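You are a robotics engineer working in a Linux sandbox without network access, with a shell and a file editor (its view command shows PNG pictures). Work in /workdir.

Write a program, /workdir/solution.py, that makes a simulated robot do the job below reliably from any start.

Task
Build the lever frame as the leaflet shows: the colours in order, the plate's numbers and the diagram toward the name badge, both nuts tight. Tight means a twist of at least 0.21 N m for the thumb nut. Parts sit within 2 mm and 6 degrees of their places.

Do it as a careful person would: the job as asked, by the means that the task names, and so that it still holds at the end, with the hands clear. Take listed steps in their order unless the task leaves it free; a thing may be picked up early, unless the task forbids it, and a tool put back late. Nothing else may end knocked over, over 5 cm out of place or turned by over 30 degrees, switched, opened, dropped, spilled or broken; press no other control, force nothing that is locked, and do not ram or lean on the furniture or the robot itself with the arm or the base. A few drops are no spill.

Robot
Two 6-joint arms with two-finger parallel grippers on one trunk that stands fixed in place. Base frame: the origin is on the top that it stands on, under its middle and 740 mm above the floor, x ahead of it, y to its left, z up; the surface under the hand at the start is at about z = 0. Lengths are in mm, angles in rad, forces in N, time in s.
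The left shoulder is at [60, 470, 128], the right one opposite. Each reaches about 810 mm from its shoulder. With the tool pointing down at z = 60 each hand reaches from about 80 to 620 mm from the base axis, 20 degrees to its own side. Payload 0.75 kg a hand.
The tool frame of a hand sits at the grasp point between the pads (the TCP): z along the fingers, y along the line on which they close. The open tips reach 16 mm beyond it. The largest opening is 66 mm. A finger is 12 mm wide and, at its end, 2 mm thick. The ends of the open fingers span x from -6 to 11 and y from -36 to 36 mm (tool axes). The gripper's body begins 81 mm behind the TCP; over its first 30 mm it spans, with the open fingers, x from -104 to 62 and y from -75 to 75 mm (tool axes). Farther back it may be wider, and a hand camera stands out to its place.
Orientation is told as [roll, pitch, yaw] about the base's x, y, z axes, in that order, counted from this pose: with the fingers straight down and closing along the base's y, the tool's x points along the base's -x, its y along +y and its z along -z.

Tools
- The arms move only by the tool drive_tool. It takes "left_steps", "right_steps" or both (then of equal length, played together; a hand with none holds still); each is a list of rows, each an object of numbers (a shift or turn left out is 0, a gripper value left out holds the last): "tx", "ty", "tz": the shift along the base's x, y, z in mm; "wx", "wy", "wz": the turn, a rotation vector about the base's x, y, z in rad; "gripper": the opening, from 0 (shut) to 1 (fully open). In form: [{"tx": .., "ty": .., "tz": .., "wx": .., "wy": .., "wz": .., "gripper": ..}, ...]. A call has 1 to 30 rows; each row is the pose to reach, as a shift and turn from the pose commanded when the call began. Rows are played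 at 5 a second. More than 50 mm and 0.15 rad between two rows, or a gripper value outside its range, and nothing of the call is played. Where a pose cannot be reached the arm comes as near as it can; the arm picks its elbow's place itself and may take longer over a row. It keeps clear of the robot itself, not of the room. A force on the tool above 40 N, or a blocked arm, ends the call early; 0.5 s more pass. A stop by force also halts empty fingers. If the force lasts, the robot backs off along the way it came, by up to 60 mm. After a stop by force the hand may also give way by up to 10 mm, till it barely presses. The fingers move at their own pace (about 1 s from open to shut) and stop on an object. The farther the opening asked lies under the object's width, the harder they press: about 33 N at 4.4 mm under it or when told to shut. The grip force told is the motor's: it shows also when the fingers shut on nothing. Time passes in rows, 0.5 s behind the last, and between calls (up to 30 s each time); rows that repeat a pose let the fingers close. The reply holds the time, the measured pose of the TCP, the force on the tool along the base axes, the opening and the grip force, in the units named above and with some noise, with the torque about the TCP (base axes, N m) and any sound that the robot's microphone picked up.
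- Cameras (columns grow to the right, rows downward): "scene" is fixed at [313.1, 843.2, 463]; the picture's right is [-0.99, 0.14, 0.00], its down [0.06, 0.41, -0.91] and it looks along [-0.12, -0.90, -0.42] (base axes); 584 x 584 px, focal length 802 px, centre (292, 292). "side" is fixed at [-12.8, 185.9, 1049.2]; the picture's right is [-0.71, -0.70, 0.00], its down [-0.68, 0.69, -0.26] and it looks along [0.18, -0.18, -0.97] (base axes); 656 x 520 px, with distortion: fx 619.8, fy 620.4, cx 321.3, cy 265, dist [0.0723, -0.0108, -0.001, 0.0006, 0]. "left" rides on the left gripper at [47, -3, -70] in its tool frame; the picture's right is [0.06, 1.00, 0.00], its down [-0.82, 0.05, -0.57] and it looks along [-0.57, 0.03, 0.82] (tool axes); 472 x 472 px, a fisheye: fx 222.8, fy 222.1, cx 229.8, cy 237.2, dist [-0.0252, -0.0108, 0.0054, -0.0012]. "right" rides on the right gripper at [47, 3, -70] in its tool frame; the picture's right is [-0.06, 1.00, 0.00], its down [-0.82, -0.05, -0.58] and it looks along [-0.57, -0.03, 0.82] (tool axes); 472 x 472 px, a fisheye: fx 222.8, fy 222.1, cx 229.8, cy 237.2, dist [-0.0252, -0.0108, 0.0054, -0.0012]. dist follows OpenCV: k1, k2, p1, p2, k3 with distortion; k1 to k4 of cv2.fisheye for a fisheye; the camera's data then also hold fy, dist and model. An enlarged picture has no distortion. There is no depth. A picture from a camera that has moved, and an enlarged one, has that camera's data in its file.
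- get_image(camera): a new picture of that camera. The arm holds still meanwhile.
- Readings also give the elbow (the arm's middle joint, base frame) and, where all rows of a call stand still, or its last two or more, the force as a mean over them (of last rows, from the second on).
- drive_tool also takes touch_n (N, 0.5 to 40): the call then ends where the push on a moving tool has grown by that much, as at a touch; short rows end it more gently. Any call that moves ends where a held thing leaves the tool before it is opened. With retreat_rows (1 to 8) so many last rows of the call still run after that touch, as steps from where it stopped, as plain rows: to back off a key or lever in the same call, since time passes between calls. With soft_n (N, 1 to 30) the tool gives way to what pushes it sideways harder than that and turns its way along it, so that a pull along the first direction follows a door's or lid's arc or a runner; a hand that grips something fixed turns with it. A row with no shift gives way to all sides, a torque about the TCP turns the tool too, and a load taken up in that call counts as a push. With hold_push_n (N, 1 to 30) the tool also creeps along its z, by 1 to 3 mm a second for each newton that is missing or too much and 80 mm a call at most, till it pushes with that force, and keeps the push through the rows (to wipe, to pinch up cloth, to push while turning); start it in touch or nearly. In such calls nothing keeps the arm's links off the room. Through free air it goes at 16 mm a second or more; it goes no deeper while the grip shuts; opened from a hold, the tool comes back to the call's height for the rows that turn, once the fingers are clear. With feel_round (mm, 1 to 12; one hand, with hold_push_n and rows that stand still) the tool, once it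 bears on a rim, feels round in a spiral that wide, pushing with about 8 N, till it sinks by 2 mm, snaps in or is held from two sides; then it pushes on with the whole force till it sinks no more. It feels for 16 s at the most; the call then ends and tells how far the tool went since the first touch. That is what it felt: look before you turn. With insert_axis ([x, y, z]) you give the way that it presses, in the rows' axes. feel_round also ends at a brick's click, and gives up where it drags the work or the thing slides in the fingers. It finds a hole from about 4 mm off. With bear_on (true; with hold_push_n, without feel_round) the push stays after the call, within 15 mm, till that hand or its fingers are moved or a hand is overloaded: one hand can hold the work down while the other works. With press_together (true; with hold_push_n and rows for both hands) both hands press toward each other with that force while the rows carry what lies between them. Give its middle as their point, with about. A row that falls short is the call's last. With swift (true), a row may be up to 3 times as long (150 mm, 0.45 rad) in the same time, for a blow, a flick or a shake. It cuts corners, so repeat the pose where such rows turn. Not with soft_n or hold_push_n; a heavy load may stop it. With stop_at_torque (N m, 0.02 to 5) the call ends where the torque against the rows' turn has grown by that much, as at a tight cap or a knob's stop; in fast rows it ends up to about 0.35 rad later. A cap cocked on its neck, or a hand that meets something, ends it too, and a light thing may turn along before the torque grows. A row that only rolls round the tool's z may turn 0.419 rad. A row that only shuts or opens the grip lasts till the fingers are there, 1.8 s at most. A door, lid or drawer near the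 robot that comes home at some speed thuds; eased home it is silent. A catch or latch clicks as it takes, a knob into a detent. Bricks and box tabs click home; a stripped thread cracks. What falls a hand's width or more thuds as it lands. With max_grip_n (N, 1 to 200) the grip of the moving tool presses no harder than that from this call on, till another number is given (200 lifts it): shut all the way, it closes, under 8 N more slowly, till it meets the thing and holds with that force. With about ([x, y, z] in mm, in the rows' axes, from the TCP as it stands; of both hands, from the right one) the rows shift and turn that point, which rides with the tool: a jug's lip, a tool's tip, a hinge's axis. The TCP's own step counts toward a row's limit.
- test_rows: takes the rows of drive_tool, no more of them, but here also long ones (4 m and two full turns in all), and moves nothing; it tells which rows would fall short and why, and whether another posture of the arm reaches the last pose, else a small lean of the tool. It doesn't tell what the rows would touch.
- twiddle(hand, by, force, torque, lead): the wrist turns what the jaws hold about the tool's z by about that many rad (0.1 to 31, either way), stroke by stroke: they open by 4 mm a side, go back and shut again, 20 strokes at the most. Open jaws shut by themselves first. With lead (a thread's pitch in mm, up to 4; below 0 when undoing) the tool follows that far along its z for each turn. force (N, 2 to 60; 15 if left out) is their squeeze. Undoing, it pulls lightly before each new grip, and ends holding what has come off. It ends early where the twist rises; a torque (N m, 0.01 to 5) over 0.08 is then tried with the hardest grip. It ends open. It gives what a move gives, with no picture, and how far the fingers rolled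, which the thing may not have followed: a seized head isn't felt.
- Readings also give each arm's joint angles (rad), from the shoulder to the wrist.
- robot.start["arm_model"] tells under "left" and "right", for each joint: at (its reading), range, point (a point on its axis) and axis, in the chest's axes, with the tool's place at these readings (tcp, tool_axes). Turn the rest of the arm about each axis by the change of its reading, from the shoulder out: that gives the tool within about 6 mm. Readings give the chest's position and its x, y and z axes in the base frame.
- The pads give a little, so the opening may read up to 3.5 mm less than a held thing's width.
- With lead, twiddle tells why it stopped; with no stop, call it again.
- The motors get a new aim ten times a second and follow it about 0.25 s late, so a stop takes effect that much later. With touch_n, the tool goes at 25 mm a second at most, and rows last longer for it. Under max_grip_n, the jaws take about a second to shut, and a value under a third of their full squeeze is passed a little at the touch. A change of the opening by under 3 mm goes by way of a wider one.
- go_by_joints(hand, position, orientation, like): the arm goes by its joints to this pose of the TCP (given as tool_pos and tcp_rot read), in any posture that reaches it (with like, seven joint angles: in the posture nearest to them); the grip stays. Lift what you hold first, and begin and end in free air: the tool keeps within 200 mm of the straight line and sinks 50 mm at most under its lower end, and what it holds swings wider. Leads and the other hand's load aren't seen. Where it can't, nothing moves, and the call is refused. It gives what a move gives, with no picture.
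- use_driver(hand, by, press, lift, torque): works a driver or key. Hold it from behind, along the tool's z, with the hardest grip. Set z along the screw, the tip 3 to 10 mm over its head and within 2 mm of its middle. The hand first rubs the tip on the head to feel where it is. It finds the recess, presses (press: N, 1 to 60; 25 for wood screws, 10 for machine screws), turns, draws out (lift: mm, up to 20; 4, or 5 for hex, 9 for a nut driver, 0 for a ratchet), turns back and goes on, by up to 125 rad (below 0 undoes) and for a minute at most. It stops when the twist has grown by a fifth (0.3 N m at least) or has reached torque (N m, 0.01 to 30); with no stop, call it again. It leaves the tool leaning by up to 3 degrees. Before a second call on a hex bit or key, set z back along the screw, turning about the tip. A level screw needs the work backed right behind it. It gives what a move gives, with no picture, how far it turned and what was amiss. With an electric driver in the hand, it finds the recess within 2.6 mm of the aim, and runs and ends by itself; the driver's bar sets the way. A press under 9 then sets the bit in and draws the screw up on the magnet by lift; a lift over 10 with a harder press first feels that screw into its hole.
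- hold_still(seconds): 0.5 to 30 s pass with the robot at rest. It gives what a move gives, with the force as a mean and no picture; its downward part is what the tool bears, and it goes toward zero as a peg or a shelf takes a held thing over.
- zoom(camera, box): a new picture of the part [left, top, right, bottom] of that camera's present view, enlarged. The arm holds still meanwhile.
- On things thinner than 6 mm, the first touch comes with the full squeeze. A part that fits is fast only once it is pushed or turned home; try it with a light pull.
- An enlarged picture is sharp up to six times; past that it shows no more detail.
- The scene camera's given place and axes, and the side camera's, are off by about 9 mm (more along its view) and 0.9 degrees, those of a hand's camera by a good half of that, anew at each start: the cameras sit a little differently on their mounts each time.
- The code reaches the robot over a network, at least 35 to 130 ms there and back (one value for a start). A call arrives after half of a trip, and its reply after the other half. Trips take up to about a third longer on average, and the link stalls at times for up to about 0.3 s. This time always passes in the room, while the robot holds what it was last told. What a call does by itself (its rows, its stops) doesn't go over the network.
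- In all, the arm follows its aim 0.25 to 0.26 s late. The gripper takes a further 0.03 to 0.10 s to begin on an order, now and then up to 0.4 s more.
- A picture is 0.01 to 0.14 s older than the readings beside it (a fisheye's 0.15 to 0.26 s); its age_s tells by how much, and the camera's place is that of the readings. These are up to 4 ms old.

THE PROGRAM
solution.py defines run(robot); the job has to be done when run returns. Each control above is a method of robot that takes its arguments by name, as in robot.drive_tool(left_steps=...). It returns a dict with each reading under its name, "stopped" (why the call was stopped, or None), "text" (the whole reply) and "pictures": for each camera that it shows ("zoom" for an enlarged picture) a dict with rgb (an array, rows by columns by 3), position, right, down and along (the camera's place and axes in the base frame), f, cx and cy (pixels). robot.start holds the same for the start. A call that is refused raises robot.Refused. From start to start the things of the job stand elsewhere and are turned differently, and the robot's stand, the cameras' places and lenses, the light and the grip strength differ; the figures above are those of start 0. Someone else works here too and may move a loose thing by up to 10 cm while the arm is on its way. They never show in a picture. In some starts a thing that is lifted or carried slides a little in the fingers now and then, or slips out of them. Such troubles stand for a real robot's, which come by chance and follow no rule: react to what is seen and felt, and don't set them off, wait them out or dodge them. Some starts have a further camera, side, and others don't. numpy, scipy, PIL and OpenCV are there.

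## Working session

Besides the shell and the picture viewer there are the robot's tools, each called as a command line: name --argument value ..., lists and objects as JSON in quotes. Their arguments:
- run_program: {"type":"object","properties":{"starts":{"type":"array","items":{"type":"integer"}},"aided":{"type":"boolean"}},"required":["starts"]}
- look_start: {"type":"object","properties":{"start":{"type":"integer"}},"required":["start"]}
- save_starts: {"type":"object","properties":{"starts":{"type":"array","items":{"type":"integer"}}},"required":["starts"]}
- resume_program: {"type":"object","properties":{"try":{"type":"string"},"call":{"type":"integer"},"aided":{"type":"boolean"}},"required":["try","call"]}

Start 0 reads:
time: 0.0
left_tool_pos: [366.6, 198.5, 216.1]
left_tcp_rot: [0.012, 0.012, -0.005]
left_ft_force: [-0.3, -0.6, 0.2]
left_ft_torque: [-0.01, 0.0, 0.01]
left_finger_gap: 65.8
left_grasp_force: 0.2
left_joint angles: [0.724, 0.182, 0.0, 1.377, 0.0, 1.6, 0.719]
left_elbow: [147.9, 392.8, 413.9]
right_tool_pos: [326.8, -133.3, 215.7]
right_tcp_rot: [-0.014, 0.01, 0.003]
right_ft_force: [0.5, -0.3, -0.5]
right_ft_torque: [0.04, 0.0, -0.03]
right_finger_gap: 66.0
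right_grasp_force: 0.1
right_joint angles: [0.901, 0.255, 0.0, 1.276, 0.0, 1.628, 0.897]
right_elbow: [141.4, -364.8, 406.3]
chest position: [0.2, 0.1, 128.0]
chest axes: [[1.0, 0.0, 0.0], [0.0, 1.0, 0.0], [0.0, 0.0, 1.0]]
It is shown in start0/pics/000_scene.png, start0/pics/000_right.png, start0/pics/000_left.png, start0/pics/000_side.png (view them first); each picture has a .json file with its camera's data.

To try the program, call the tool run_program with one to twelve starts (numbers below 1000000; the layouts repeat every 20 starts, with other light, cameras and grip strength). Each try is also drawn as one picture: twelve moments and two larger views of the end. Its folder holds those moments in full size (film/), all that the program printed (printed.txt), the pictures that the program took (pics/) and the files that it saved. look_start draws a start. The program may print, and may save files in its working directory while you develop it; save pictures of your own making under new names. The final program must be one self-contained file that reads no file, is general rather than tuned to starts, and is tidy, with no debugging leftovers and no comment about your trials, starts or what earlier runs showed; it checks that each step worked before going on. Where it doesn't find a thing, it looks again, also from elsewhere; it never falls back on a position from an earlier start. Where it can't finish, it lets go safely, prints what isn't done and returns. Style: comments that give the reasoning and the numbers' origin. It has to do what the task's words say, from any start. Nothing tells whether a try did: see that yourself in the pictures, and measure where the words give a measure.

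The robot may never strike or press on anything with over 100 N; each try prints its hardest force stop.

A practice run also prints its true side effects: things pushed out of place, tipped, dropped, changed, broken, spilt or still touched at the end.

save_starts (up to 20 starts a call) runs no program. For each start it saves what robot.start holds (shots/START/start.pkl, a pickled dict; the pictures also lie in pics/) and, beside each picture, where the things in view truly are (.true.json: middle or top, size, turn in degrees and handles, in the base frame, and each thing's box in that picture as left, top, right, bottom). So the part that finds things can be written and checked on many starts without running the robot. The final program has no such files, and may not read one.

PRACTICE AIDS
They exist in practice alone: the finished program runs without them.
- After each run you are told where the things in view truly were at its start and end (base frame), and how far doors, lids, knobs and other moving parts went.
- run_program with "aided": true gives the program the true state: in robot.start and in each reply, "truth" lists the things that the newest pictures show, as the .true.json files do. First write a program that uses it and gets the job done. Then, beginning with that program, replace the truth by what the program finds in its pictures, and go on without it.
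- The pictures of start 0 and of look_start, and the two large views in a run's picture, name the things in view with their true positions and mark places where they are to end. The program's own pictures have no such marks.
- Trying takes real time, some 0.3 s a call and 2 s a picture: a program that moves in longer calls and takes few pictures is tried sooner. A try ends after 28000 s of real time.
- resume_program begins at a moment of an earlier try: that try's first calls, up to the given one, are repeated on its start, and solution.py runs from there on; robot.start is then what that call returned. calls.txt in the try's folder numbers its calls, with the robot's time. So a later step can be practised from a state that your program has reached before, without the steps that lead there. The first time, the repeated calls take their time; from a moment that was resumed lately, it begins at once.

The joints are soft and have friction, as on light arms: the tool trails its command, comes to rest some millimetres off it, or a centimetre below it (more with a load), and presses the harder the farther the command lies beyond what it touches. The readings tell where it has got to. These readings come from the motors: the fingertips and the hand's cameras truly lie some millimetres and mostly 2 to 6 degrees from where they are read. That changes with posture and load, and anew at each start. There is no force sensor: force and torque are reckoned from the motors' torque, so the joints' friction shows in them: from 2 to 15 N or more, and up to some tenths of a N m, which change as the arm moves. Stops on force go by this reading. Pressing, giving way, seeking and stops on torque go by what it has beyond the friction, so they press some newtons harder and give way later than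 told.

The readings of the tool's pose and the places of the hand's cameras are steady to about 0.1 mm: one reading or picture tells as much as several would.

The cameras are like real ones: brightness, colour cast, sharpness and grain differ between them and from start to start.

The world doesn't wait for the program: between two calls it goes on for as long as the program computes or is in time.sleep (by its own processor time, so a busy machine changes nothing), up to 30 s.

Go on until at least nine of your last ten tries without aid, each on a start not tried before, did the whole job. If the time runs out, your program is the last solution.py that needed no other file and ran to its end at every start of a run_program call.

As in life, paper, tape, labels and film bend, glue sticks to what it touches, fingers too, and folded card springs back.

```bash
cd /workdir; ls -laR . | head -50; cat start0/pics/*.json; nproc; free -g; python3 -c "import cv2, numpy, scipy; print(cv2.__version__, numpy.__version__, scipy.__version__)"
```

```text
.:
total 16
drwxr-xr-x  4 agent agent 4096 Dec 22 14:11 .
drwxr-xr-x 22 root  root  4096 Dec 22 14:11 ..
drwxr-xr-x  2 agent agent 4096 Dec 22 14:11 pics
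drwxr-xr-x  3 agent agent 4096 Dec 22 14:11 start0

./pics:
total 8
drwxr-xr-x 2 agent agent 4096 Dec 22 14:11 .
drwxr-xr-x 4 agent agent 4096 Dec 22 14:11 ..

./start0:
total 12
drwxr-xr-x 3 agent agent 4096 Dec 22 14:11 .
drwxr-xr-x 4 agent agent 4096 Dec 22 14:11 ..
drwxr-xr-x 2 agent agent 4096 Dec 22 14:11 pics

./start0/pics:
total 1512
drwxr-xr-x 2 agent agent   4096 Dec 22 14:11 .
drwxr-xr-x 3 agent agent   4096 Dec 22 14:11 ..
-rw-r--r-- 1 agent agent    271 Jan  1  1970 000_left.json
-rw-r--r-- 1 agent agent 288311 Jan  1  1970 000_left.png
-rw-r--r-- 1 agent agent    274 Jan  1  1970 000_right.json
-rw-r--r-- 1 agent agent 278868 Jan  1  1970 000_right.png
-rw-r--r-- 1 agent agent    193 Jan  1  1970 000_scene.json
-rw-r--r-- 1 agent agent 466542 Jan  1  1970 000_scene.png
-rw-r--r-- 1 agent agent    274 Jan  1  1970 000_side.json
-rw-r--r-- 1 agent agent 480786 Jan  1  1970 000_side.png
{"position": [320.8, 194.9, 287.8], "right": [-0.0555, 0.9983, 0.0127], "down": [0.824, 0.0386, 0.5653], "along": [0.5638, 0.0418, -0.8249], "f": 222.8, "cx": 229.8, "cy": 237.2, "fy": 222.1, "dist": [-0.0252, -0.0108, 0.0054, -0.0012], "model": "fisheye", "age_s": 0.19}{"position": [279.2, -128.8, 285.6], "right": [0.0554, 0.9984, -0.014], "down": [0.8226, -0.0377, 0.5674], "along": [0.5659, -0.043, -0.8234], "f": 222.8, "cx": 229.8, "cy": 237.2, "fy": 222.1, "dist": [-0.0252, -0.0108, 0.0054, -0.0012], "model": "fisheye", "age_s": 0.252}{"position": [313.1, 843.2, 463.0], "right": [-0.9906, 0.1368, 0.0], "down": [0.0572, 0.414, -0.9085], "along": [-0.1243, -0.8999, -0.418], "f": 802.3, "cx": 292.0, "cy": 292.0, "age_s": 0.098}{"position": [-12.8, 185.9, 1049.2], "right": [-0.7135, -0.7007, 0.0], "down": [-0.6767, 0.6891, -0.259], "along": [0.1815, -0.1848, -0.9659], "f": 619.8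, "cx": 321.3, "cy": 265.0, "fy": 620.4, "dist": [0.0723, -0.0108, -0.001, 0.0006, 0], "model": "radial", "age_s": 0.131}2
               total        used        free      shared  buff/cache   available
Mem:               3           0           3           0           0           3
Swap:              0           0           0
4.12.0 2.3.5 1.16.1
```

View /workdir/start0/pics/000_scene.png

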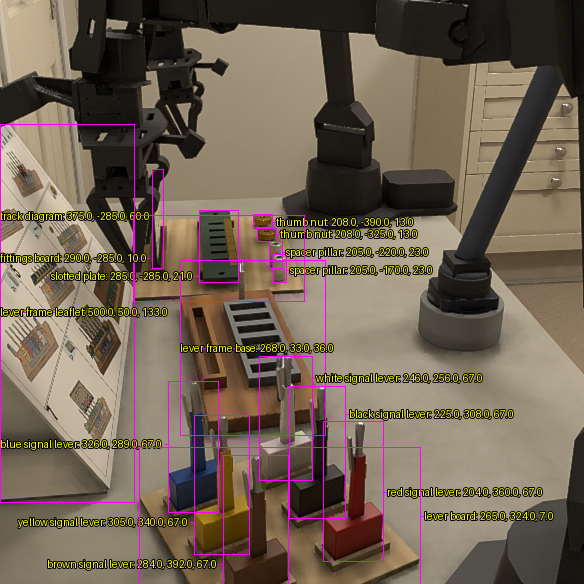

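View /workdir/start0/pics/000_right.png

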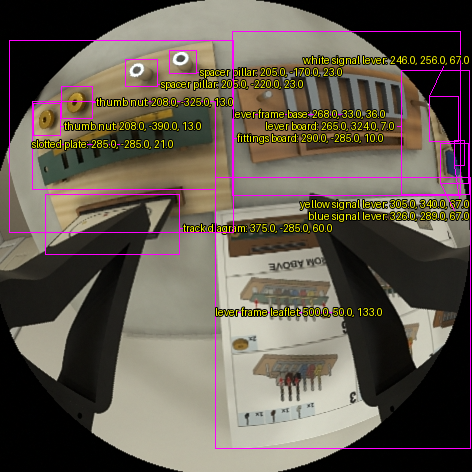

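View /workdir/start0/pics/000_left.png

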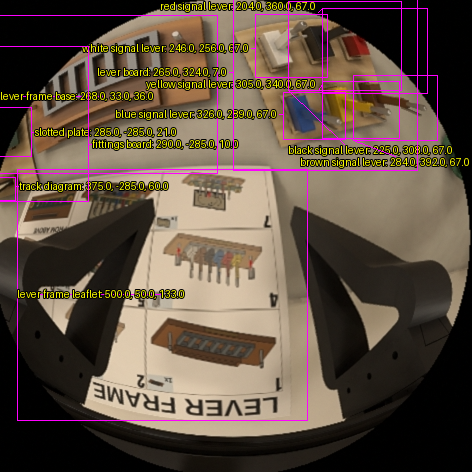

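View /workdir/start0/pics/000_side.png

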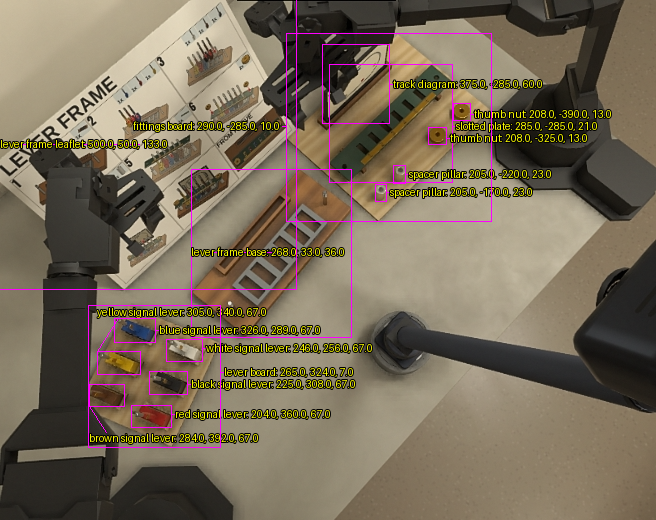

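save_starts --starts '[0,1,2,3,4,5,6,7,8,9,10,11,12,13,14,15,16,17,18,19]'

```text
shots/0: start.pkl, pics/000_scene.true.json, pics/000_right.true.json, pics/000_left.true.json, pics/000_side.true.json
shots/1: start.pkl, pics/000_scene.true.json, pics/000_right.true.json, pics/000_left.true.json, pics/000_side.true.json
shots/2: start.pkl, pics/000_scene.true.json, pics/000_right.true.json, pics/000_left.true.json, pics/000_side.true.json
shots/3: start.pkl, pics/000_scene.true.json, pics/000_right.true.json, pics/000_left.true.json, pics/000_side.true.json
shots/4: start.pkl, pics/000_scene.true.json, pics/000_right.true.json, pics/000_left.true.json, pics/000_side.true.json
shots/5: start.pkl, pics/000_scene.true.json, pics/000_right.true.json, pics/000_left.true.json, pics/000_side.true.json
shots/6: start.pkl, pics/000_scene.true.json, pics/000_right.true.json, pics/000_left.true.json, pics/000_side.true.json
shots/7: start.pkl, pics/000_scene.true.json, pics/000_right.true.json, pics/000_left.true.json, pics/000_side.true.json
shots/8: start.pkl, pics/000_scene.true.json, pics/000_right.true.json, pics/000_left.true.json, pics/000_side.true.json
shots/9: start.pkl, pics/000_scene.true.json, pics/000_right.true.json, pics/000_left.true.json, pics/000_side.true.json
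shots/10: start.pkl, pics/000_scene.true.json, pics/000_right.true.json, pics/000_left.true.json, pics/000_side.true.json
shots/11: start.pkl, pics/000_scene.true.json, pics/000_right.true.json, pics/000_left.true.json, pics/000_side.true.json
shots/12: start.pkl, pics/000_scene.true.json, pics/000_right.true.json, pics/000_left.true.json, pics/000_side.true.json
shots/13: start.pkl, pics/000_scene.true.json, pics/000_right.true.json, pics/000_left.true.json, pics/000_side.true.json
shots/14: start.pkl, pics/000_scene.true.json, pics/000_right.true.json, pics/000_left.true.json, pics/000_side.true.json
shots/15: start.pkl, pics/000_scene.true.json, pics/000_right.true.json, pics/000_left.true.json, pics/000_side.true.json
shots/16: start.pkl, pics/000_scene.true.json, pics/000_right.true.json, pics/000_left.true.json, pics/000_side.true.json
shots/17: start.pkl, pics/000_scene.true.json, pics/000_right.true.json, pics/000_left.true.json, pics/000_side.true.json
shots/18: start.pkl, pics/000_scene.true.json, pics/000_right.true.json, pics/000_left.true.json, pics/000_side.true.json
shots/19: start.pkl, pics/000_scene.true.json, pics/000_right.true.json, pics/000_left.true.json, pics/000_side.true.json
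```

```bash
cd /workdir; ls -R shots/0; cat shots/0/pics/000_side.true.json; python3 -c "
import pickle
d=pickle.load(open('shots/0/start.pkl','rb'))
for k,v in d.items():
    if k=='pictures':
        for c,p in v.items(): print(c,{a:(b if a!='rgb' else b.shape) for a,b in p.items()})
    else: print(k,':',v)
"
```

```text
shots/0:
pics
start.pkl

shots/0/pics:
000_left.json
000_left.png
000_left.true.json
000_right.json
000_right.png
000_right.true.json
000_scene.json
000_scene.png
000_scene.true.json
000_side.json
000_side.png
000_side.true.json
{"time_s": 0.0, "things": [{"name": "lever frame base", "centre": [268.0, 33.0, 36.0], "size": [290.0, 120.0, 72.0], "yaw": -85.0, "tilt": 0, "foot_top_z": [0.0, 72.0], "box": [191, 169, 351, 337]}, {"name": "yellow signal lever", "centre": [305.0, 340.0, 67.0], "size": [18.0, 44.0, 121.0], "yaw": -68.0, "tilt": 0, "foot_top_z": [6.0, 127.0], "box": [97, 351, 140, 374]}, {"name": "red signal lever", "centre": [204.0, 360.0, 67.0], "size": [18.0, 44.0, 121.0], "yaw": -68.0, "tilt": 0, "foot_top_z": [6.0, 127.0], "box": [131, 405, 171, 427]}, {"name": "blue signal lever", "centre": [326.0, 289.0, 67.0], "size": [18.0, 44.0, 121.0], "yaw": -68.0, "tilt": 0, "foot_top_z": [6.0, 127.0], "box": [114, 318, 155, 342]}, {"name": "black signal lever", "centre": [225.0, 308.0, 67.0], "size": [18.0, 44.0, 121.0], "yaw": -68.0, "tilt": 0, "foot_top_z": [6.0, 127.0], "box": [149, 371, 187, 394]}, {"name": "brown signal lever", "centre": [284.0, 392.0, 67.0], "size": [18.0, 44.0, 121.0], "yaw": -68.0, "tilt": 0, "foot_top_z": [6.0, 127.0], "box": [89, 384, 124, 406]}, {"name": "white signal lever", "centre": [246.0, 256.0, 67.0], "size": [18.0, 44.0, 121.0], "yaw": -68.0, "tilt": 0, "foot_top_z": [6.0, 127.0], "box": [166, 339, 202, 361]},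 {"name": "slotted plate", "centre": [285.0, -285.0, 21.0], "size": [272.0, 50.0, 5.0], "yaw": -90.0, "tilt": 0, "foot_top_z": [18.0, 23.0], "box": [329, 64, 452, 182]}, {"name": "spacer pillar", "centre": [205.0, -170.0, 23.0], "size": [18.0, 18.0, 34.0], "yaw": -90.0, "tilt": 0, "foot_top_z": [6.0, 41.0], "box": [375, 184, 386, 201]}, {"name": "spacer pillar", "centre": [205.0, -220.0, 23.0], "size": [18.0, 18.0, 34.0], "yaw": -90.0, "tilt": 0, "foot_top_z": [6.0, 41.0], "box": [393, 165, 405, 183]}, {"name": "track diagram", "centre": [375.0, -285.0, 60.0], "size": [160.0, 12.0, 108.0], "yaw": -90.0, "tilt": 0, "foot_top_z": [6.0, 114.0], "box": [322, 44, 389, 123]}, {"name": "thumb nut", "centre": [208.0, -325.0, 13.0], "size": [30.0, 30.0, 14.0], "yaw": 90.0, "tilt": 0, "foot_top_z": [6.0, 20.0], "box": [428, 127, 446, 144]}, {"name": "thumb nut", "centre": [208.0, -390.0, 13.0], "size": [30.0, 30.0, 14.0], "yaw": 90.0, "tilt": 0, "foot_top_z": [6.0, 20.0], "box": [453, 103, 470, 120]}, {"name": "lever frame leaflet", "centre": [500.0, 50.0, 133.0], "size": [420.0, 193.0, 265.0], "yaw": -90.0, "tilt": 0, "foot_top_z": [0.0, 266.0], "box": [-17, -5, 296, 289]}, {"name": "fittings board", "centre": [290.0, -285.0, 10.0], "size": [300.0, 230.0, 20.0], "yaw": -90.0, "tilt": 0, "foot_top_z": [0.0, 20.0], "box": [286, 33, 491, 221]}, {"name": "lever board", "centre": [265.0, 324.0, 7.0], "size": [180.0, 170.0, 13.0], "yaw": -68.0, "tilt": 0, "foot_top_z": [0.0, 13.0], "box": [88, 305, 220, 447]}]}stopped : None
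text : time: 0.0
left_tool_pos: [366.6, 198.5, 216.1]
left_tcp_rot: [0.012, 0.012, -0.005]
left_ft_force: [-0.3, -0.6, 0.2]
left_ft_torque: [-0.01, 0.0, 0.01]
left_finger_gap: 65.8
left_grasp_force: 0.2
left_joint angles: [0.724, 0.182, 0.0, 1.377, 0.0, 1.6, 0.719]
left_elbow: [147.9, 392.8, 413.9]
right_tool_pos: [326.8, -133.3, 215.7]
right_tcp_rot: [-0.014, 0.01, 0.003]
right_ft_force: [0.5, -0.3, -0.5]
right_ft_torque: [0.04, 0.0, -0.03]
right_finger_gap: 66.0
right_grasp_force: 0.1
right_joint angles: [0.901, 0.255, 0.0, 1.276, 0.0, 1.628, 0.897]
right_elbow: [141.4, -364.8, 406.3]
chest position: [0.2, 0.1, 128.0]
chest axes: [[1.0, 0.0, 0.0], [0.0, 1.0, 0.0], [0.0, 0.0, 1.0]]
time : 0.0
left_tool_pos : [366.6, 198.5, 216.1]
left_tcp_rot : [0.012, 0.012, -0.005]
left_ft_force : [-0.3, -0.6, 0.2]
left_ft_torque : [-0.01, 0.0, 0.01]
left_finger_gap : 65.8
left_grasp_force : 0.2
left_joint angles : [0.724, 0.182, 0.0, 1.377, 0.0, 1.6, 0.719]
left_elbow : [147.9, 392.8, 413.9]
right_tool_pos : [326.8, -133.3, 215.7]
right_tcp_rot : [-0.014, 0.01, 0.003]
right_ft_force : [0.5, -0.3, -0.5]
right_ft_torque : [0.04, 0.0, -0.03]
right_finger_gap : 66.0
right_grasp_force : 0.1
right_joint angles : [0.901, 0.255, 0.0, 1.276, 0.0, 1.628, 0.897]
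right_elbow : [141.4, -364.8, 406.3]
chest position : [0.2, 0.1, 128.0]
chest axes : [[1.0, 0.0, 0.0], [0.0, 1.0, 0.0], [0.0, 0.0, 1.0]]
scene {'position': array([313.1, 843.2, 463. ]), 'right': array([-0.9906,  0.1368,  0.    ]), 'down': array([ 0.0572,  0.414 , -0.9085]), 'along': array([-0.1243, -0.8999, -0.418 ]), 'f': 802.3, 'cx': 292.0, 'cy': 292.0, 'age_s': 0.098, 'rgb': (584, 584, 3)}
right {'position': array([ 279.2, -128.8,  285.6]), 'right': array([ 0.0554,  0.9984, -0.014 ]), 'down': array([ 0.8226, -0.0377,  0.5674]), 'along': array([ 0.5659, -0.043 , -0.8234]), 'f': 222.8, 'cx': 229.8, 'cy': 237.2, 'fy': 222.1, 'dist': array([-0.0252, -0.0108,  0.0054, -0.0012]), 'model': 'fisheye', 'age_s': 0.252, 'rgb': (472, 472, 3)}
left {'position': array([320.8, 194.9, 287.8]), 'right': array([-0.0555,  0.9983,  0.0127]), 'down': array([0.824 , 0.0386, 0.5653]), 'along': array([ 0.5638,  0.0418, -0.8249]), 'f': 222.8, 'cx': 229.8, 'cy': 237.2, 'fy': 222.1, 'dist': array([-0.0252, -0.0108,  0.0054, -0.0012]), 'model': 'fisheye', 'age_s': 0.19, 'rgb': (472, 472, 3)}
side {'position': array([ -12.8,  185.9, 1049.2]), 'right': array([-0.7135, -0.7007,  0.    ]), 'down': array([-0.6767,  0.6891, -0.259 ]), 'along': array([ 0.1815, -0.1848, -0.9659]), 'f': 619.8, 'cx': 321.3, 'cy': 265.0, 'fy': 620.4, 'dist': array([ 0.0723, -0.0108, -0.001 ,  0.0006,  0.    ]), 'model': 'radial', 'age_s': 0.131, 'rgb': (520, 656, 3)}
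arm_model : {'left': {'at': [0.72484, 0.18204, 0.0, 1.37706, 0.0, 1.59994, 0.71873], 'range': [[-3.05433, 3.05433], [-1.81514, 1.22173], [0.0, 0.0], [0.03491, 3.10669], [-3.05433, 3.05433], [-1.8326, 2.19911], [-3.05433, 3.05433]], 'point': [[60.0, 470.0, -48.0], [60.0, 470.0, 0.0], [60.0, 470.0, 0.0], [144.5, 395.2, 284.3], [294.2, 262.6, 286.6], [369.1, 196.3, 287.8], [367.7, 197.5, 183.1]], 'axis': [[0.0, 0.0, -1.0], [0.663, 0.7486, 0.0], [0.0, 0.0, 0.0], [0.663, 0.7486, 0.0], [-0.7486, 0.663, -0.0117], [0.663, 0.7486, -0.0001], [0.0131, -0.0115, 0.9998]], 'slides': [False, False, False, False, False, False, False], 'tcp': [366.5, 198.6, 88.1], 'tool_axes': [[-0.9999, 0.0053, 0.0124], [0.0054, 0.9999, 0.0114], [-0.0123, 0.0115, -0.9999]]}, 'right': {'at': [0.90111, 0.25499, 0.0, 1.27531, -0.00035, 1.62909, 0.8971], 'range': [[-3.05433, 3.05433], [-1.81514, 1.22173], [0.0, 0.0], [0.03491, 3.10669], [-3.05433, 3.05433], [-1.8326, 2.19911], [-3.05433, 3.05433]], 'point': [[60.0, -470.0, -48.0], [60.0, -470.0, 0.0], [60.0, -470.0, 0.0], [142.7, -365.5, 275.3], [266.8, -208.8, 283.4], [328.8, -130.5, 287.5], [327.7, -132.0, 182.8]], 'axis': [[0.0, 0.0, 1.0], [-0.7841, 0.6207, 0.0], [0.0, 0.0, 0.0], [-0.7841, 0.6207, 0.0], [0.6202, 0.7834, 0.0405], [-0.784, 0.6207, -0.0004], [-0.0107, -0.0141, -0.9998]], 'slides': [False, False, False, False, False, False, False], 'tcp': [326.7, -133.3, 87.8], 'tool_axes': [[-0.9999, -0.0032, 0.01], [-0.0034, 0.9999, -0.0141], [-0.0099, -0.0141, -0.9999]]}}
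```

```bash
cd /workdir; python3 -c "
import pickle, json, os
for s in range(20):
    d=pickle.load(open(f'shots/{s}/start.pkl','rb'))
    print('== start',s, [k for k in d if isinstance(d[k],dict) and 'rgb' in d[k]], d['left_tool_pos'], d['right_tool_pos'], d['chest position'])
    for c in ['scene','side']:
        if c in d: print('   ',c,d[c]['position'],d[c]['along'],d[c]['f'],d[c]['rgb'].shape, d[c].get('dist'))
    th={}
    for c in ['scene','side','left','right']:
        p=f'shots/{s}/pics/000_{c}.true.json'
        if os.path.exists(p):
            for t in json.load(open(p))['things']:
                th[(t['name'],tuple(t['centre']))]=t
    for k in sorted(th):
        t=th[k]; print('      ',t['name'],t['centre'],t['size'],t['yaw'], t['foot_top_z'])
" > starts.txt; head -150 starts.txt
```

```text
== start 0 [] [366.6, 198.5, 216.1] [326.8, -133.3, 215.7] [0.2, 0.1, 128.0]
       black signal lever [225.0, 308.0, 67.0] [18.0, 44.0, 121.0] -68.0 [6.0, 127.0]
       blue signal lever [326.0, 289.0, 67.0] [18.0, 44.0, 121.0] -68.0 [6.0, 127.0]
       brown signal lever [284.0, 392.0, 67.0] [18.0, 44.0, 121.0] -68.0 [6.0, 127.0]
       fittings board [290.0, -285.0, 10.0] [300.0, 230.0, 20.0] -90.0 [0.0, 20.0]
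       lever board [265.0, 324.0, 7.0] [180.0, 170.0, 13.0] -68.0 [0.0, 13.0]
       lever frame base [268.0, 33.0, 36.0] [290.0, 120.0, 72.0] -85.0 [0.0, 72.0]
       lever frame leaflet [500.0, 50.0, 133.0] [420.0, 193.0, 265.0] -90.0 [0.0, 266.0]
       red signal lever [204.0, 360.0, 67.0] [18.0, 44.0, 121.0] -68.0 [6.0, 127.0]
       slotted plate [285.0, -285.0, 21.0] [272.0, 50.0, 5.0] -90.0 [18.0, 23.0]
       spacer pillar [205.0, -220.0, 23.0] [18.0, 18.0, 34.0] -90.0 [6.0, 41.0]
       spacer pillar [205.0, -170.0, 23.0] [18.0, 18.0, 34.0] -90.0 [6.0, 41.0]
       thumb nut [208.0, -390.0, 13.0] [30.0, 30.0, 14.0] 90.0 [6.0, 20.0]
       thumb nut [208.0, -325.0, 13.0] [30.0, 30.0, 14.0] 90.0 [6.0, 20.0]
       track diagram [375.0, -285.0, 60.0] [160.0, 12.0, 108.0] -90.0 [6.0, 114.0]
       white signal lever [246.0, 256.0, 67.0] [18.0, 44.0, 121.0] -68.0 [6.0, 127.0]
       yellow signal lever [305.0, 340.0, 67.0] [18.0, 44.0, 121.0] -68.0 [6.0, 127.0]
== start 1 [] [313.8, 161.5, 263.6] [267.3, -107.8, 216.0] [-0.1, 0.0, 128.0]
       black signal lever [222.0, 327.0, 67.0] [18.0, 44.0, 121.0] -83.0 [6.0, 127.0]
       blue signal lever [314.0, 281.0, 67.0] [18.0, 44.0, 121.0] -83.0 [6.0, 127.0]
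       brown signal lever [300.0, 393.0, 67.0] [18.0, 44.0, 121.0] -83.0 [6.0, 127.0]
       fittings board [290.0, -285.0, 10.0] [300.0, 230.0, 20.0] -90.0 [0.0, 20.0]
       lever board [264.0, 332.0, 7.0] [180.0, 170.0, 13.0] -83.0 [0.0, 13.0]
       lever frame base [297.0, 56.0, 36.0] [290.0, 120.0, 72.0] -77.0 [0.0, 72.0]
       lever frame leaflet [500.0, 50.0, 133.0] [420.0, 193.0, 265.0] -90.0 [0.0, 266.0]
       red signal lever [215.0, 383.0, 67.0] [18.0, 44.0, 121.0] -83.0 [6.0, 127.0]
       slotted plate [285.0, -285.0, 21.0] [272.0, 50.0, 5.0] -90.0 [18.0, 23.0]
       spacer pillar [205.0, -220.0, 23.0] [18.0, 18.0, 34.0] -90.0 [6.0, 41.0]
       spacer pillar [205.0, -170.0, 23.0] [18.0, 18.0, 34.0] -90.0 [6.0, 41.0]
       thumb nut [208.0, -390.0, 13.0] [30.0, 30.0, 14.0] 90.0 [6.0, 20.0]
       thumb nut [208.0, -325.0, 13.0] [30.0, 30.0, 14.0] 90.0 [6.0, 20.0]
       track diagram [375.0, -285.0, 60.0] [160.0, 12.0, 108.0] -90.0 [6.0, 114.0]
       white signal lever [228.0, 271.0, 67.0] [18.0, 44.0, 121.0] -83.0 [6.0, 127.0]
       yellow signal lever [307.0, 337.0, 67.0] [18.0, 44.0, 121.0] -83.0 [6.0, 127.0]
== start 2 [] [311.5, 166.1, 247.5] [319.2, -151.0, 216.4] [-0.0, -0.0, 127.9]
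       black signal lever [237.0, 330.0, 67.0] [18.0, 44.0, 121.0] -90.0 [6.0, 127.0]
       blue signal lever [323.0, 274.0, 67.0] [18.0, 44.0, 121.0] -90.0 [6.0, 127.0]
       brown signal lever [323.0, 386.0, 67.0] [18.0, 44.0, 121.0] -90.0 [6.0, 127.0]
       fittings board [290.0, -285.0, 10.0] [300.0, 230.0, 20.0] -90.0 [0.0, 20.0]
       lever board [280.0, 330.0, 7.0] [180.0, 170.0, 13.0] -90.0 [0.0, 13.0]
       lever frame base [269.0, 43.0, 36.0] [290.0, 120.0, 72.0] -75.0 [0.0, 72.0]
       lever frame leaflet [500.0, 50.0, 133.0] [420.0, 193.0, 265.0] -90.0 [0.0, 266.0]
       red signal lever [237.0, 386.0, 67.0] [18.0, 44.0, 121.0] -90.0 [6.0, 127.0]
       slotted plate [285.0, -285.0, 21.0] [272.0, 50.0, 5.0] -90.0 [18.0, 23.0]
       spacer pillar [205.0, -220.0, 23.0] [18.0, 18.0, 34.0] -90.0 [6.0, 41.0]
       spacer pillar [205.0, -170.0, 23.0] [18.0, 18.0, 34.0] -90.0 [6.0, 41.0]
       thumb nut [208.0, -390.0, 13.0] [30.0, 30.0, 14.0] 90.0 [6.0, 20.0]
       thumb nut [208.0, -325.0, 13.0] [30.0, 30.0, 14.0] 90.0 [6.0, 20.0]
       track diagram [375.0, -285.0, 60.0] [160.0, 12.0, 108.0] -90.0 [6.0, 114.0]
       white signal lever [237.0, 274.0, 67.0] [18.0, 44.0, 121.0] -90.0 [6.0, 127.0]
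       yellow signal lever [323.0, 330.0, 67.0] [18.0, 44.0, 121.0] -90.0 [6.0, 127.0]
== start 3 [] [316.9, 155.1, 239.0] [325.7, -134.0, 215.7] [-0.1, -0.0, 128.0]
       black signal lever [238.0, 332.0, 67.0] [18.0, 44.0, 121.0] -91.0 [6.0, 127.0]
       blue signal lever [323.0, 274.0, 67.0] [18.0, 44.0, 121.0] -91.0 [6.0, 127.0]
       brown signal lever [326.0, 386.0, 67.0] [18.0, 44.0, 121.0] -91.0 [6.0, 127.0]
       fittings board [286.0, -290.0, 10.0] [300.0, 230.0, 20.0] -90.0 [0.0, 20.0]
       lever board [281.0, 331.0, 7.0] [180.0, 170.0, 13.0] -91.0 [0.0, 13.0]
       lever frame base [271.0, 60.0, 36.0] [290.0, 120.0, 72.0] -98.0 [0.0, 72.0]
       lever frame leaflet [497.0, 45.0, 133.0] [420.0, 193.0, 265.0] -90.0 [0.0, 266.0]
       red signal lever [240.0, 388.0, 67.0] [18.0, 44.0, 121.0] -91.0 [6.0, 127.0]
       slotted plate [281.0, -290.0, 21.0] [272.0, 50.0, 5.0] -90.0 [18.0, 23.0]
       spacer pillar [201.0, -224.0, 23.0] [18.0, 18.0, 34.0] -90.0 [6.0, 41.0]
       spacer pillar [202.0, -174.0, 23.0] [18.0, 18.0, 34.0] -90.0 [6.0, 41.0]
       thumb nut [204.0, -394.0, 13.0] [30.0, 30.0, 14.0] 90.0 [6.0, 20.0]
       thumb nut [204.0, -329.0, 13.0] [30.0, 30.0, 14.0] 90.0 [6.0, 20.0]
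       track diagram [371.0, -290.0, 60.0] [160.0, 12.0, 108.0] -90.0 [6.0, 114.0]
       white signal lever [237.0, 276.0, 67.0] [18.0, 44.0, 121.0] -91.0 [6.0, 127.0]
       yellow signal lever [324.0, 330.0, 67.0] [18.0, 44.0, 121.0] -91.0 [6.0, 127.0]
== start 4 [] [326.7, 132.1, 215.7] [319.6, -147.5, 216.1] [-0.0, 0.0, 128.0]
       black signal lever [221.0, 301.0, 67.0] [18.0, 44.0, 121.0] -75.0 [6.0, 127.0]
       blue signal lever [318.0, 269.0, 67.0] [18.0, 44.0, 121.0] -75.0 [6.0, 127.0]
       brown signal lever [289.0, 377.0, 67.0] [18.0, 44.0, 121.0] -75.0 [6.0, 127.0]
       fittings board [290.0, -285.0, 10.0] [300.0, 230.0, 20.0] -90.0 [0.0, 20.0]
       lever board [262.0, 312.0, 7.0] [180.0, 170.0, 13.0] -75.0 [0.0, 13.0]
       lever frame base [271.0, 30.0, 36.0] [290.0, 120.0, 72.0] -86.0 [0.0, 72.0]
       lever frame leaflet [500.0, 50.0, 133.0] [420.0, 193.0, 265.0] -90.0 [0.0, 266.0]
       red signal lever [206.0, 355.0, 67.0] [18.0, 44.0, 121.0] -75.0 [6.0, 127.0]
       slotted plate [285.0, -285.0, 21.0] [272.0, 50.0, 5.0] -90.0 [18.0, 23.0]
       spacer pillar [205.0, -220.0, 23.0] [18.0, 18.0, 34.0] -90.0 [6.0, 41.0]
       spacer pillar [205.0, -170.0, 23.0] [18.0, 18.0, 34.0] -90.0 [6.0, 41.0]
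       thumb nut [208.0, -390.0, 13.0] [30.0, 30.0, 14.0] 90.0 [6.0, 20.0]
       thumb nut [208.0, -325.0, 13.0] [30.0, 30.0, 14.0] 90.0 [6.0, 20.0]
       track diagram [375.0, -285.0, 60.0] [160.0, 12.0, 108.0] -90.0 [6.0, 114.0]
       white signal lever [235.0, 247.0, 67.0] [18.0, 44.0, 121.0] -75.0 [6.0, 127.0]
       yellow signal lever [304.0, 323.0, 67.0] [18.0, 44.0, 121.0] -75.0 [6.0, 127.0]
== start 5 [] [370.8, 190.7, 216.1] [321.3, -143.9, 215.9] [-0.1, 0.0, 128.1]
       black signal lever [221.0, 320.0, 67.0] [18.0, 44.0, 121.0] -84.0 [6.0, 127.0]
       blue signal lever [313.0, 272.0, 67.0] [18.0, 44.0, 121.0] -84.0 [6.0, 127.0]
       brown signal lever [302.0, 384.0, 67.0] [18.0, 44.0, 121.0] -84.0 [6.0, 127.0]
       fittings board [292.0, -285.0, 10.0] [300.0, 230.0, 20.0] -89.0 [0.0, 20.0]
       lever board [264.0, 324.0, 7.0] [180.0, 170.0, 13.0] -84.0 [0.0, 13.0]
       lever frame base [293.0, 49.0, 36.0] [290.0, 120.0, 72.0] -97.0 [0.0, 72.0]
       lever frame leaflet [496.0, 54.0, 133.0] [420.0, 193.0, 265.0] -89.0 [0.0, 266.0]
       red signal lever [216.0, 375.0, 67.0] [18.0, 44.0, 121.0] -84.0 [6.0, 127.0]
       slotted plate [287.0, -285.0, 21.0] [272.0, 50.0, 5.0] -89.0 [18.0, 23.0]
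       spacer pillar [205.0, -172.0, 23.0] [18.0, 18.0, 34.0] -89.0 [6.0, 41.0]
       spacer pillar [206.0, -222.0, 23.0] [18.0, 18.0, 34.0] -89.0 [6.0, 41.0]
       thumb nut [211.0, -327.0, 13.0] [30.0, 30.0, 14.0] 91.0 [6.0, 20.0]
       thumb nut [212.0, -392.0, 13.0] [30.0, 30.0, 14.0] 91.0 [6.0, 20.0]
       track diagram [377.0, -284.0, 60.0] [160.0, 12.0, 108.0] -89.0 [6.0, 114.0]
       white signal lever [227.0, 264.0, 67.0] [18.0, 44.0, 121.0] -84.0 [6.0, 127.0]
       yellow signal lever [307.0, 328.0, 67.0] [18.0, 44.0, 121.0] -84.0 [6.0, 127.0]
== start 6 [] [321.6, 145.1, 216.4] [334.7, -110.4, 248.3] [-0.0, 0.2, 128.0]
       black signal lever [224.0, 321.0, 67.0] [18.0, 44.0, 121.0] -88.0 [6.0, 127.0]
       blue signal lever [312.0, 268.0, 67.0] [18.0, 44.0, 121.0] -88.0 [6.0, 127.0]
       brown signal lever [308.0, 380.0, 67.0] [18.0, 44.0, 121.0] -88.0 [6.0, 127.0]
       fittings board [290.0, -285.0, 10.0] [300.0, 230.0, 20.0] -90.0 [0.0, 20.0]
       lever board [267.0, 322.0, 7.0] [180.0, 170.0, 13.0] -88.0 [0.0, 13.0]
       lever frame base [261.0, 29.0, 36.0] [290.0, 120.0, 72.0] -91.0 [0.0, 72.0]
       lever frame leaflet [500.0, 51.0, 133.0] [420.0, 193.0, 265.0] -90.0 [0.0, 266.0]
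       red signal lever [222.0, 377.0, 67.0] [18.0, 44.0, 121.0] -88.0 [6.0, 127.0]
       slotted plate [285.0, -285.0, 21.0] [272.0, 50.0, 5.0] -90.0 [18.0, 23.0]
       spacer pillar [205.0, -220.0, 23.0] [18.0, 18.0, 34.0] -90.0 [6.0, 41.0]
       spacer pillar [205.0, -170.0, 23.0] [18.0, 18.0, 34.0] -90.0 [6.0, 41.0]
       thumb nut [208.0, -390.0, 13.0] [30.0, 30.0, 14.0] 90.0 [6.0, 20.0]
       thumb nut [208.0, -325.0, 13.0] [30.0, 30.0, 14.0] 90.0 [6.0, 20.0]
       track diagram [375.0, -285.0, 60.0] [160.0, 12.0, 108.0] -90.0 [6.0, 114.0]
       white signal lever [226.0, 265.0, 67.0] [18.0, 44.0, 121.0] -88.0 [6.0, 127.0]
       yellow signal lever [310.0, 324.0, 67.0] [18.0, 44.0, 121.0] -88.0 [6.0, 127.0]
== start 7 [] [374.7, 182.8, 216.0] [313.9, -160.9, 216.1] [0.1, -0.1, 128.0]
       black signal lever [237.0, 330.0, 67.0] [18.0, 44.0, 121.0] -90.0 [6.0, 127.0]
       blue signal lever [323.0, 274.0, 67.0] [18.0, 44.0, 121.0] -90.0 [6.0, 127.0]
       brown signal lever [323.0, 386.0, 67.0] [18.0, 44.0, 121.0] -90.0 [6.0, 127.0]
       fittings board [293.0, -291.0, 10.0] [300.0, 230.0, 20.0] -89.0 [0.0, 20.0]
       lever board [280.0, 330.0, 7.0] [180.0, 170.0, 13.0] -90.0 [0.0, 13.0]
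       lever frame base [285.0, 51.0, 36.0] [290.0, 120.0, 72.0] -76.0 [0.0, 72.0]
       lever frame leaflet [498.0, 47.0, 133.0] [420.0, 193.0, 265.0] -89.0 [0.0, 266.0]
       red signal lever [237.0, 386.0, 67.0] [18.0, 44.0, 121.0] -90.0 [6.0, 127.0]
       slotted plate [288.0, -291.0, 21.0] [272.0, 50.0, 5.0] -89.0 [18.0, 23.0]
       spacer pillar [206.0, -177.0, 23.0] [18.0, 18.0, 34.0] -89.0 [6.0, 41.0]
       spacer pillar [207.0, -227.0, 23.0] [18.0, 18.0, 34.0] -89.0 [6.0, 41.0]
       thumb nut [212.0, -397.0, 13.0] [30.0, 30.0, 14.0] 91.0 [6.0, 20.0]
       thumb nut [212.0, -332.0, 13.0] [30.0, 30.0, 14.0] 91.0 [6.0, 20.0]
       track diagram [378.0, -290.0, 60.0] [160.0, 12.0, 108.0] -89.0 [6.0, 114.0]
       white signal lever [237.0, 274.0, 67.0] [18.0, 44.0, 121.0] -90.0 [6.0, 127.0]
       yellow signal lever [323.0, 330.0, 67.0] [18.0, 44.0, 121.0] -90.0 [6.0, 127.0]
== start 8 [] [316.9, 155.5, 266.7] [338.5, -95.9, 215.5] [0.2, 0.1, 128.0]
       black signal lever [222.0, 332.0, 67.0] [18.0, 44.0, 121.0] -88.0 [6.0, 127.0]
       blue signal lever [309.0, 279.0, 67.0] [18.0, 44.0, 121.0] -88.0 [6.0, 127.0]
       brown signal lever [306.0, 391.0, 67.0] [18.0, 44.0, 121.0] -88.0 [6.0, 127.0]
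       fittings board [287.0, -278.0, 10.0] [300.0, 230.0, 20.0] -91.0 [0.0, 20.0]
       lever board [265.0, 333.0, 7.0] [180.0, 170.0, 13.0] -88.0 [0.0, 13.0]
       lever frame base [288.0, 46.0, 36.0] [290.0, 120.0, 72.0] -99.0 [0.0, 72.0]
       lever frame leaflet [506.0, 52.0, 133.0] [420.0, 193.0, 265.0] -91.0 [0.0, 266.0]
       red signal lever [220.0, 388.0, 67.0] [18.0, 44.0, 121.0] -88.0 [6.0, 127.0]
       slotted plate [283.0, -278.0, 21.0] [272.0, 50.0, 5.0] -91.0 [18.0, 23.0]
       spacer pillar [204.0, -211.0, 23.0] [18.0, 18.0, 34.0] -91.0 [6.0, 41.0]
       spacer pillar [205.0, -161.0, 23.0] [18.0, 18.0, 34.0] -91.0 [6.0, 41.0]
       thumb nut [203.0, -382.0, 13.0] [30.0, 30.0, 14.0] 89.0 [6.0, 20.0]
       thumb nut [205.0, -316.0, 13.0] [30.0, 30.0, 14.0] 89.0 [6.0, 20.0]
```

```bash
cd /workdir; mkdir -p v; python3 -c "
import cv2, numpy as np
for c,sz in (('side',(492,390)),('scene',(400,400))):
    ims=[]
    for s in range(20):
        im=cv2.imread(f'shots/{s}/pics/000_{c}.png')
        if im is None: im=np.zeros((10,10,3),np.uint8)
        im=cv2.resize(im,sz,interpolation=cv2.INTER_AREA); cv2.putText(im,str(s),(5,25),0,0.9,(0,255,255),2); ims.append(im)
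    n=4 if c=='side' else 5
    cv2.imwrite(f'v/all_{c}.png',np.vstack([np.hstack(ims[i:i+n]) for i in range(0,20,n)]))
"
```

```text
(no output)
```

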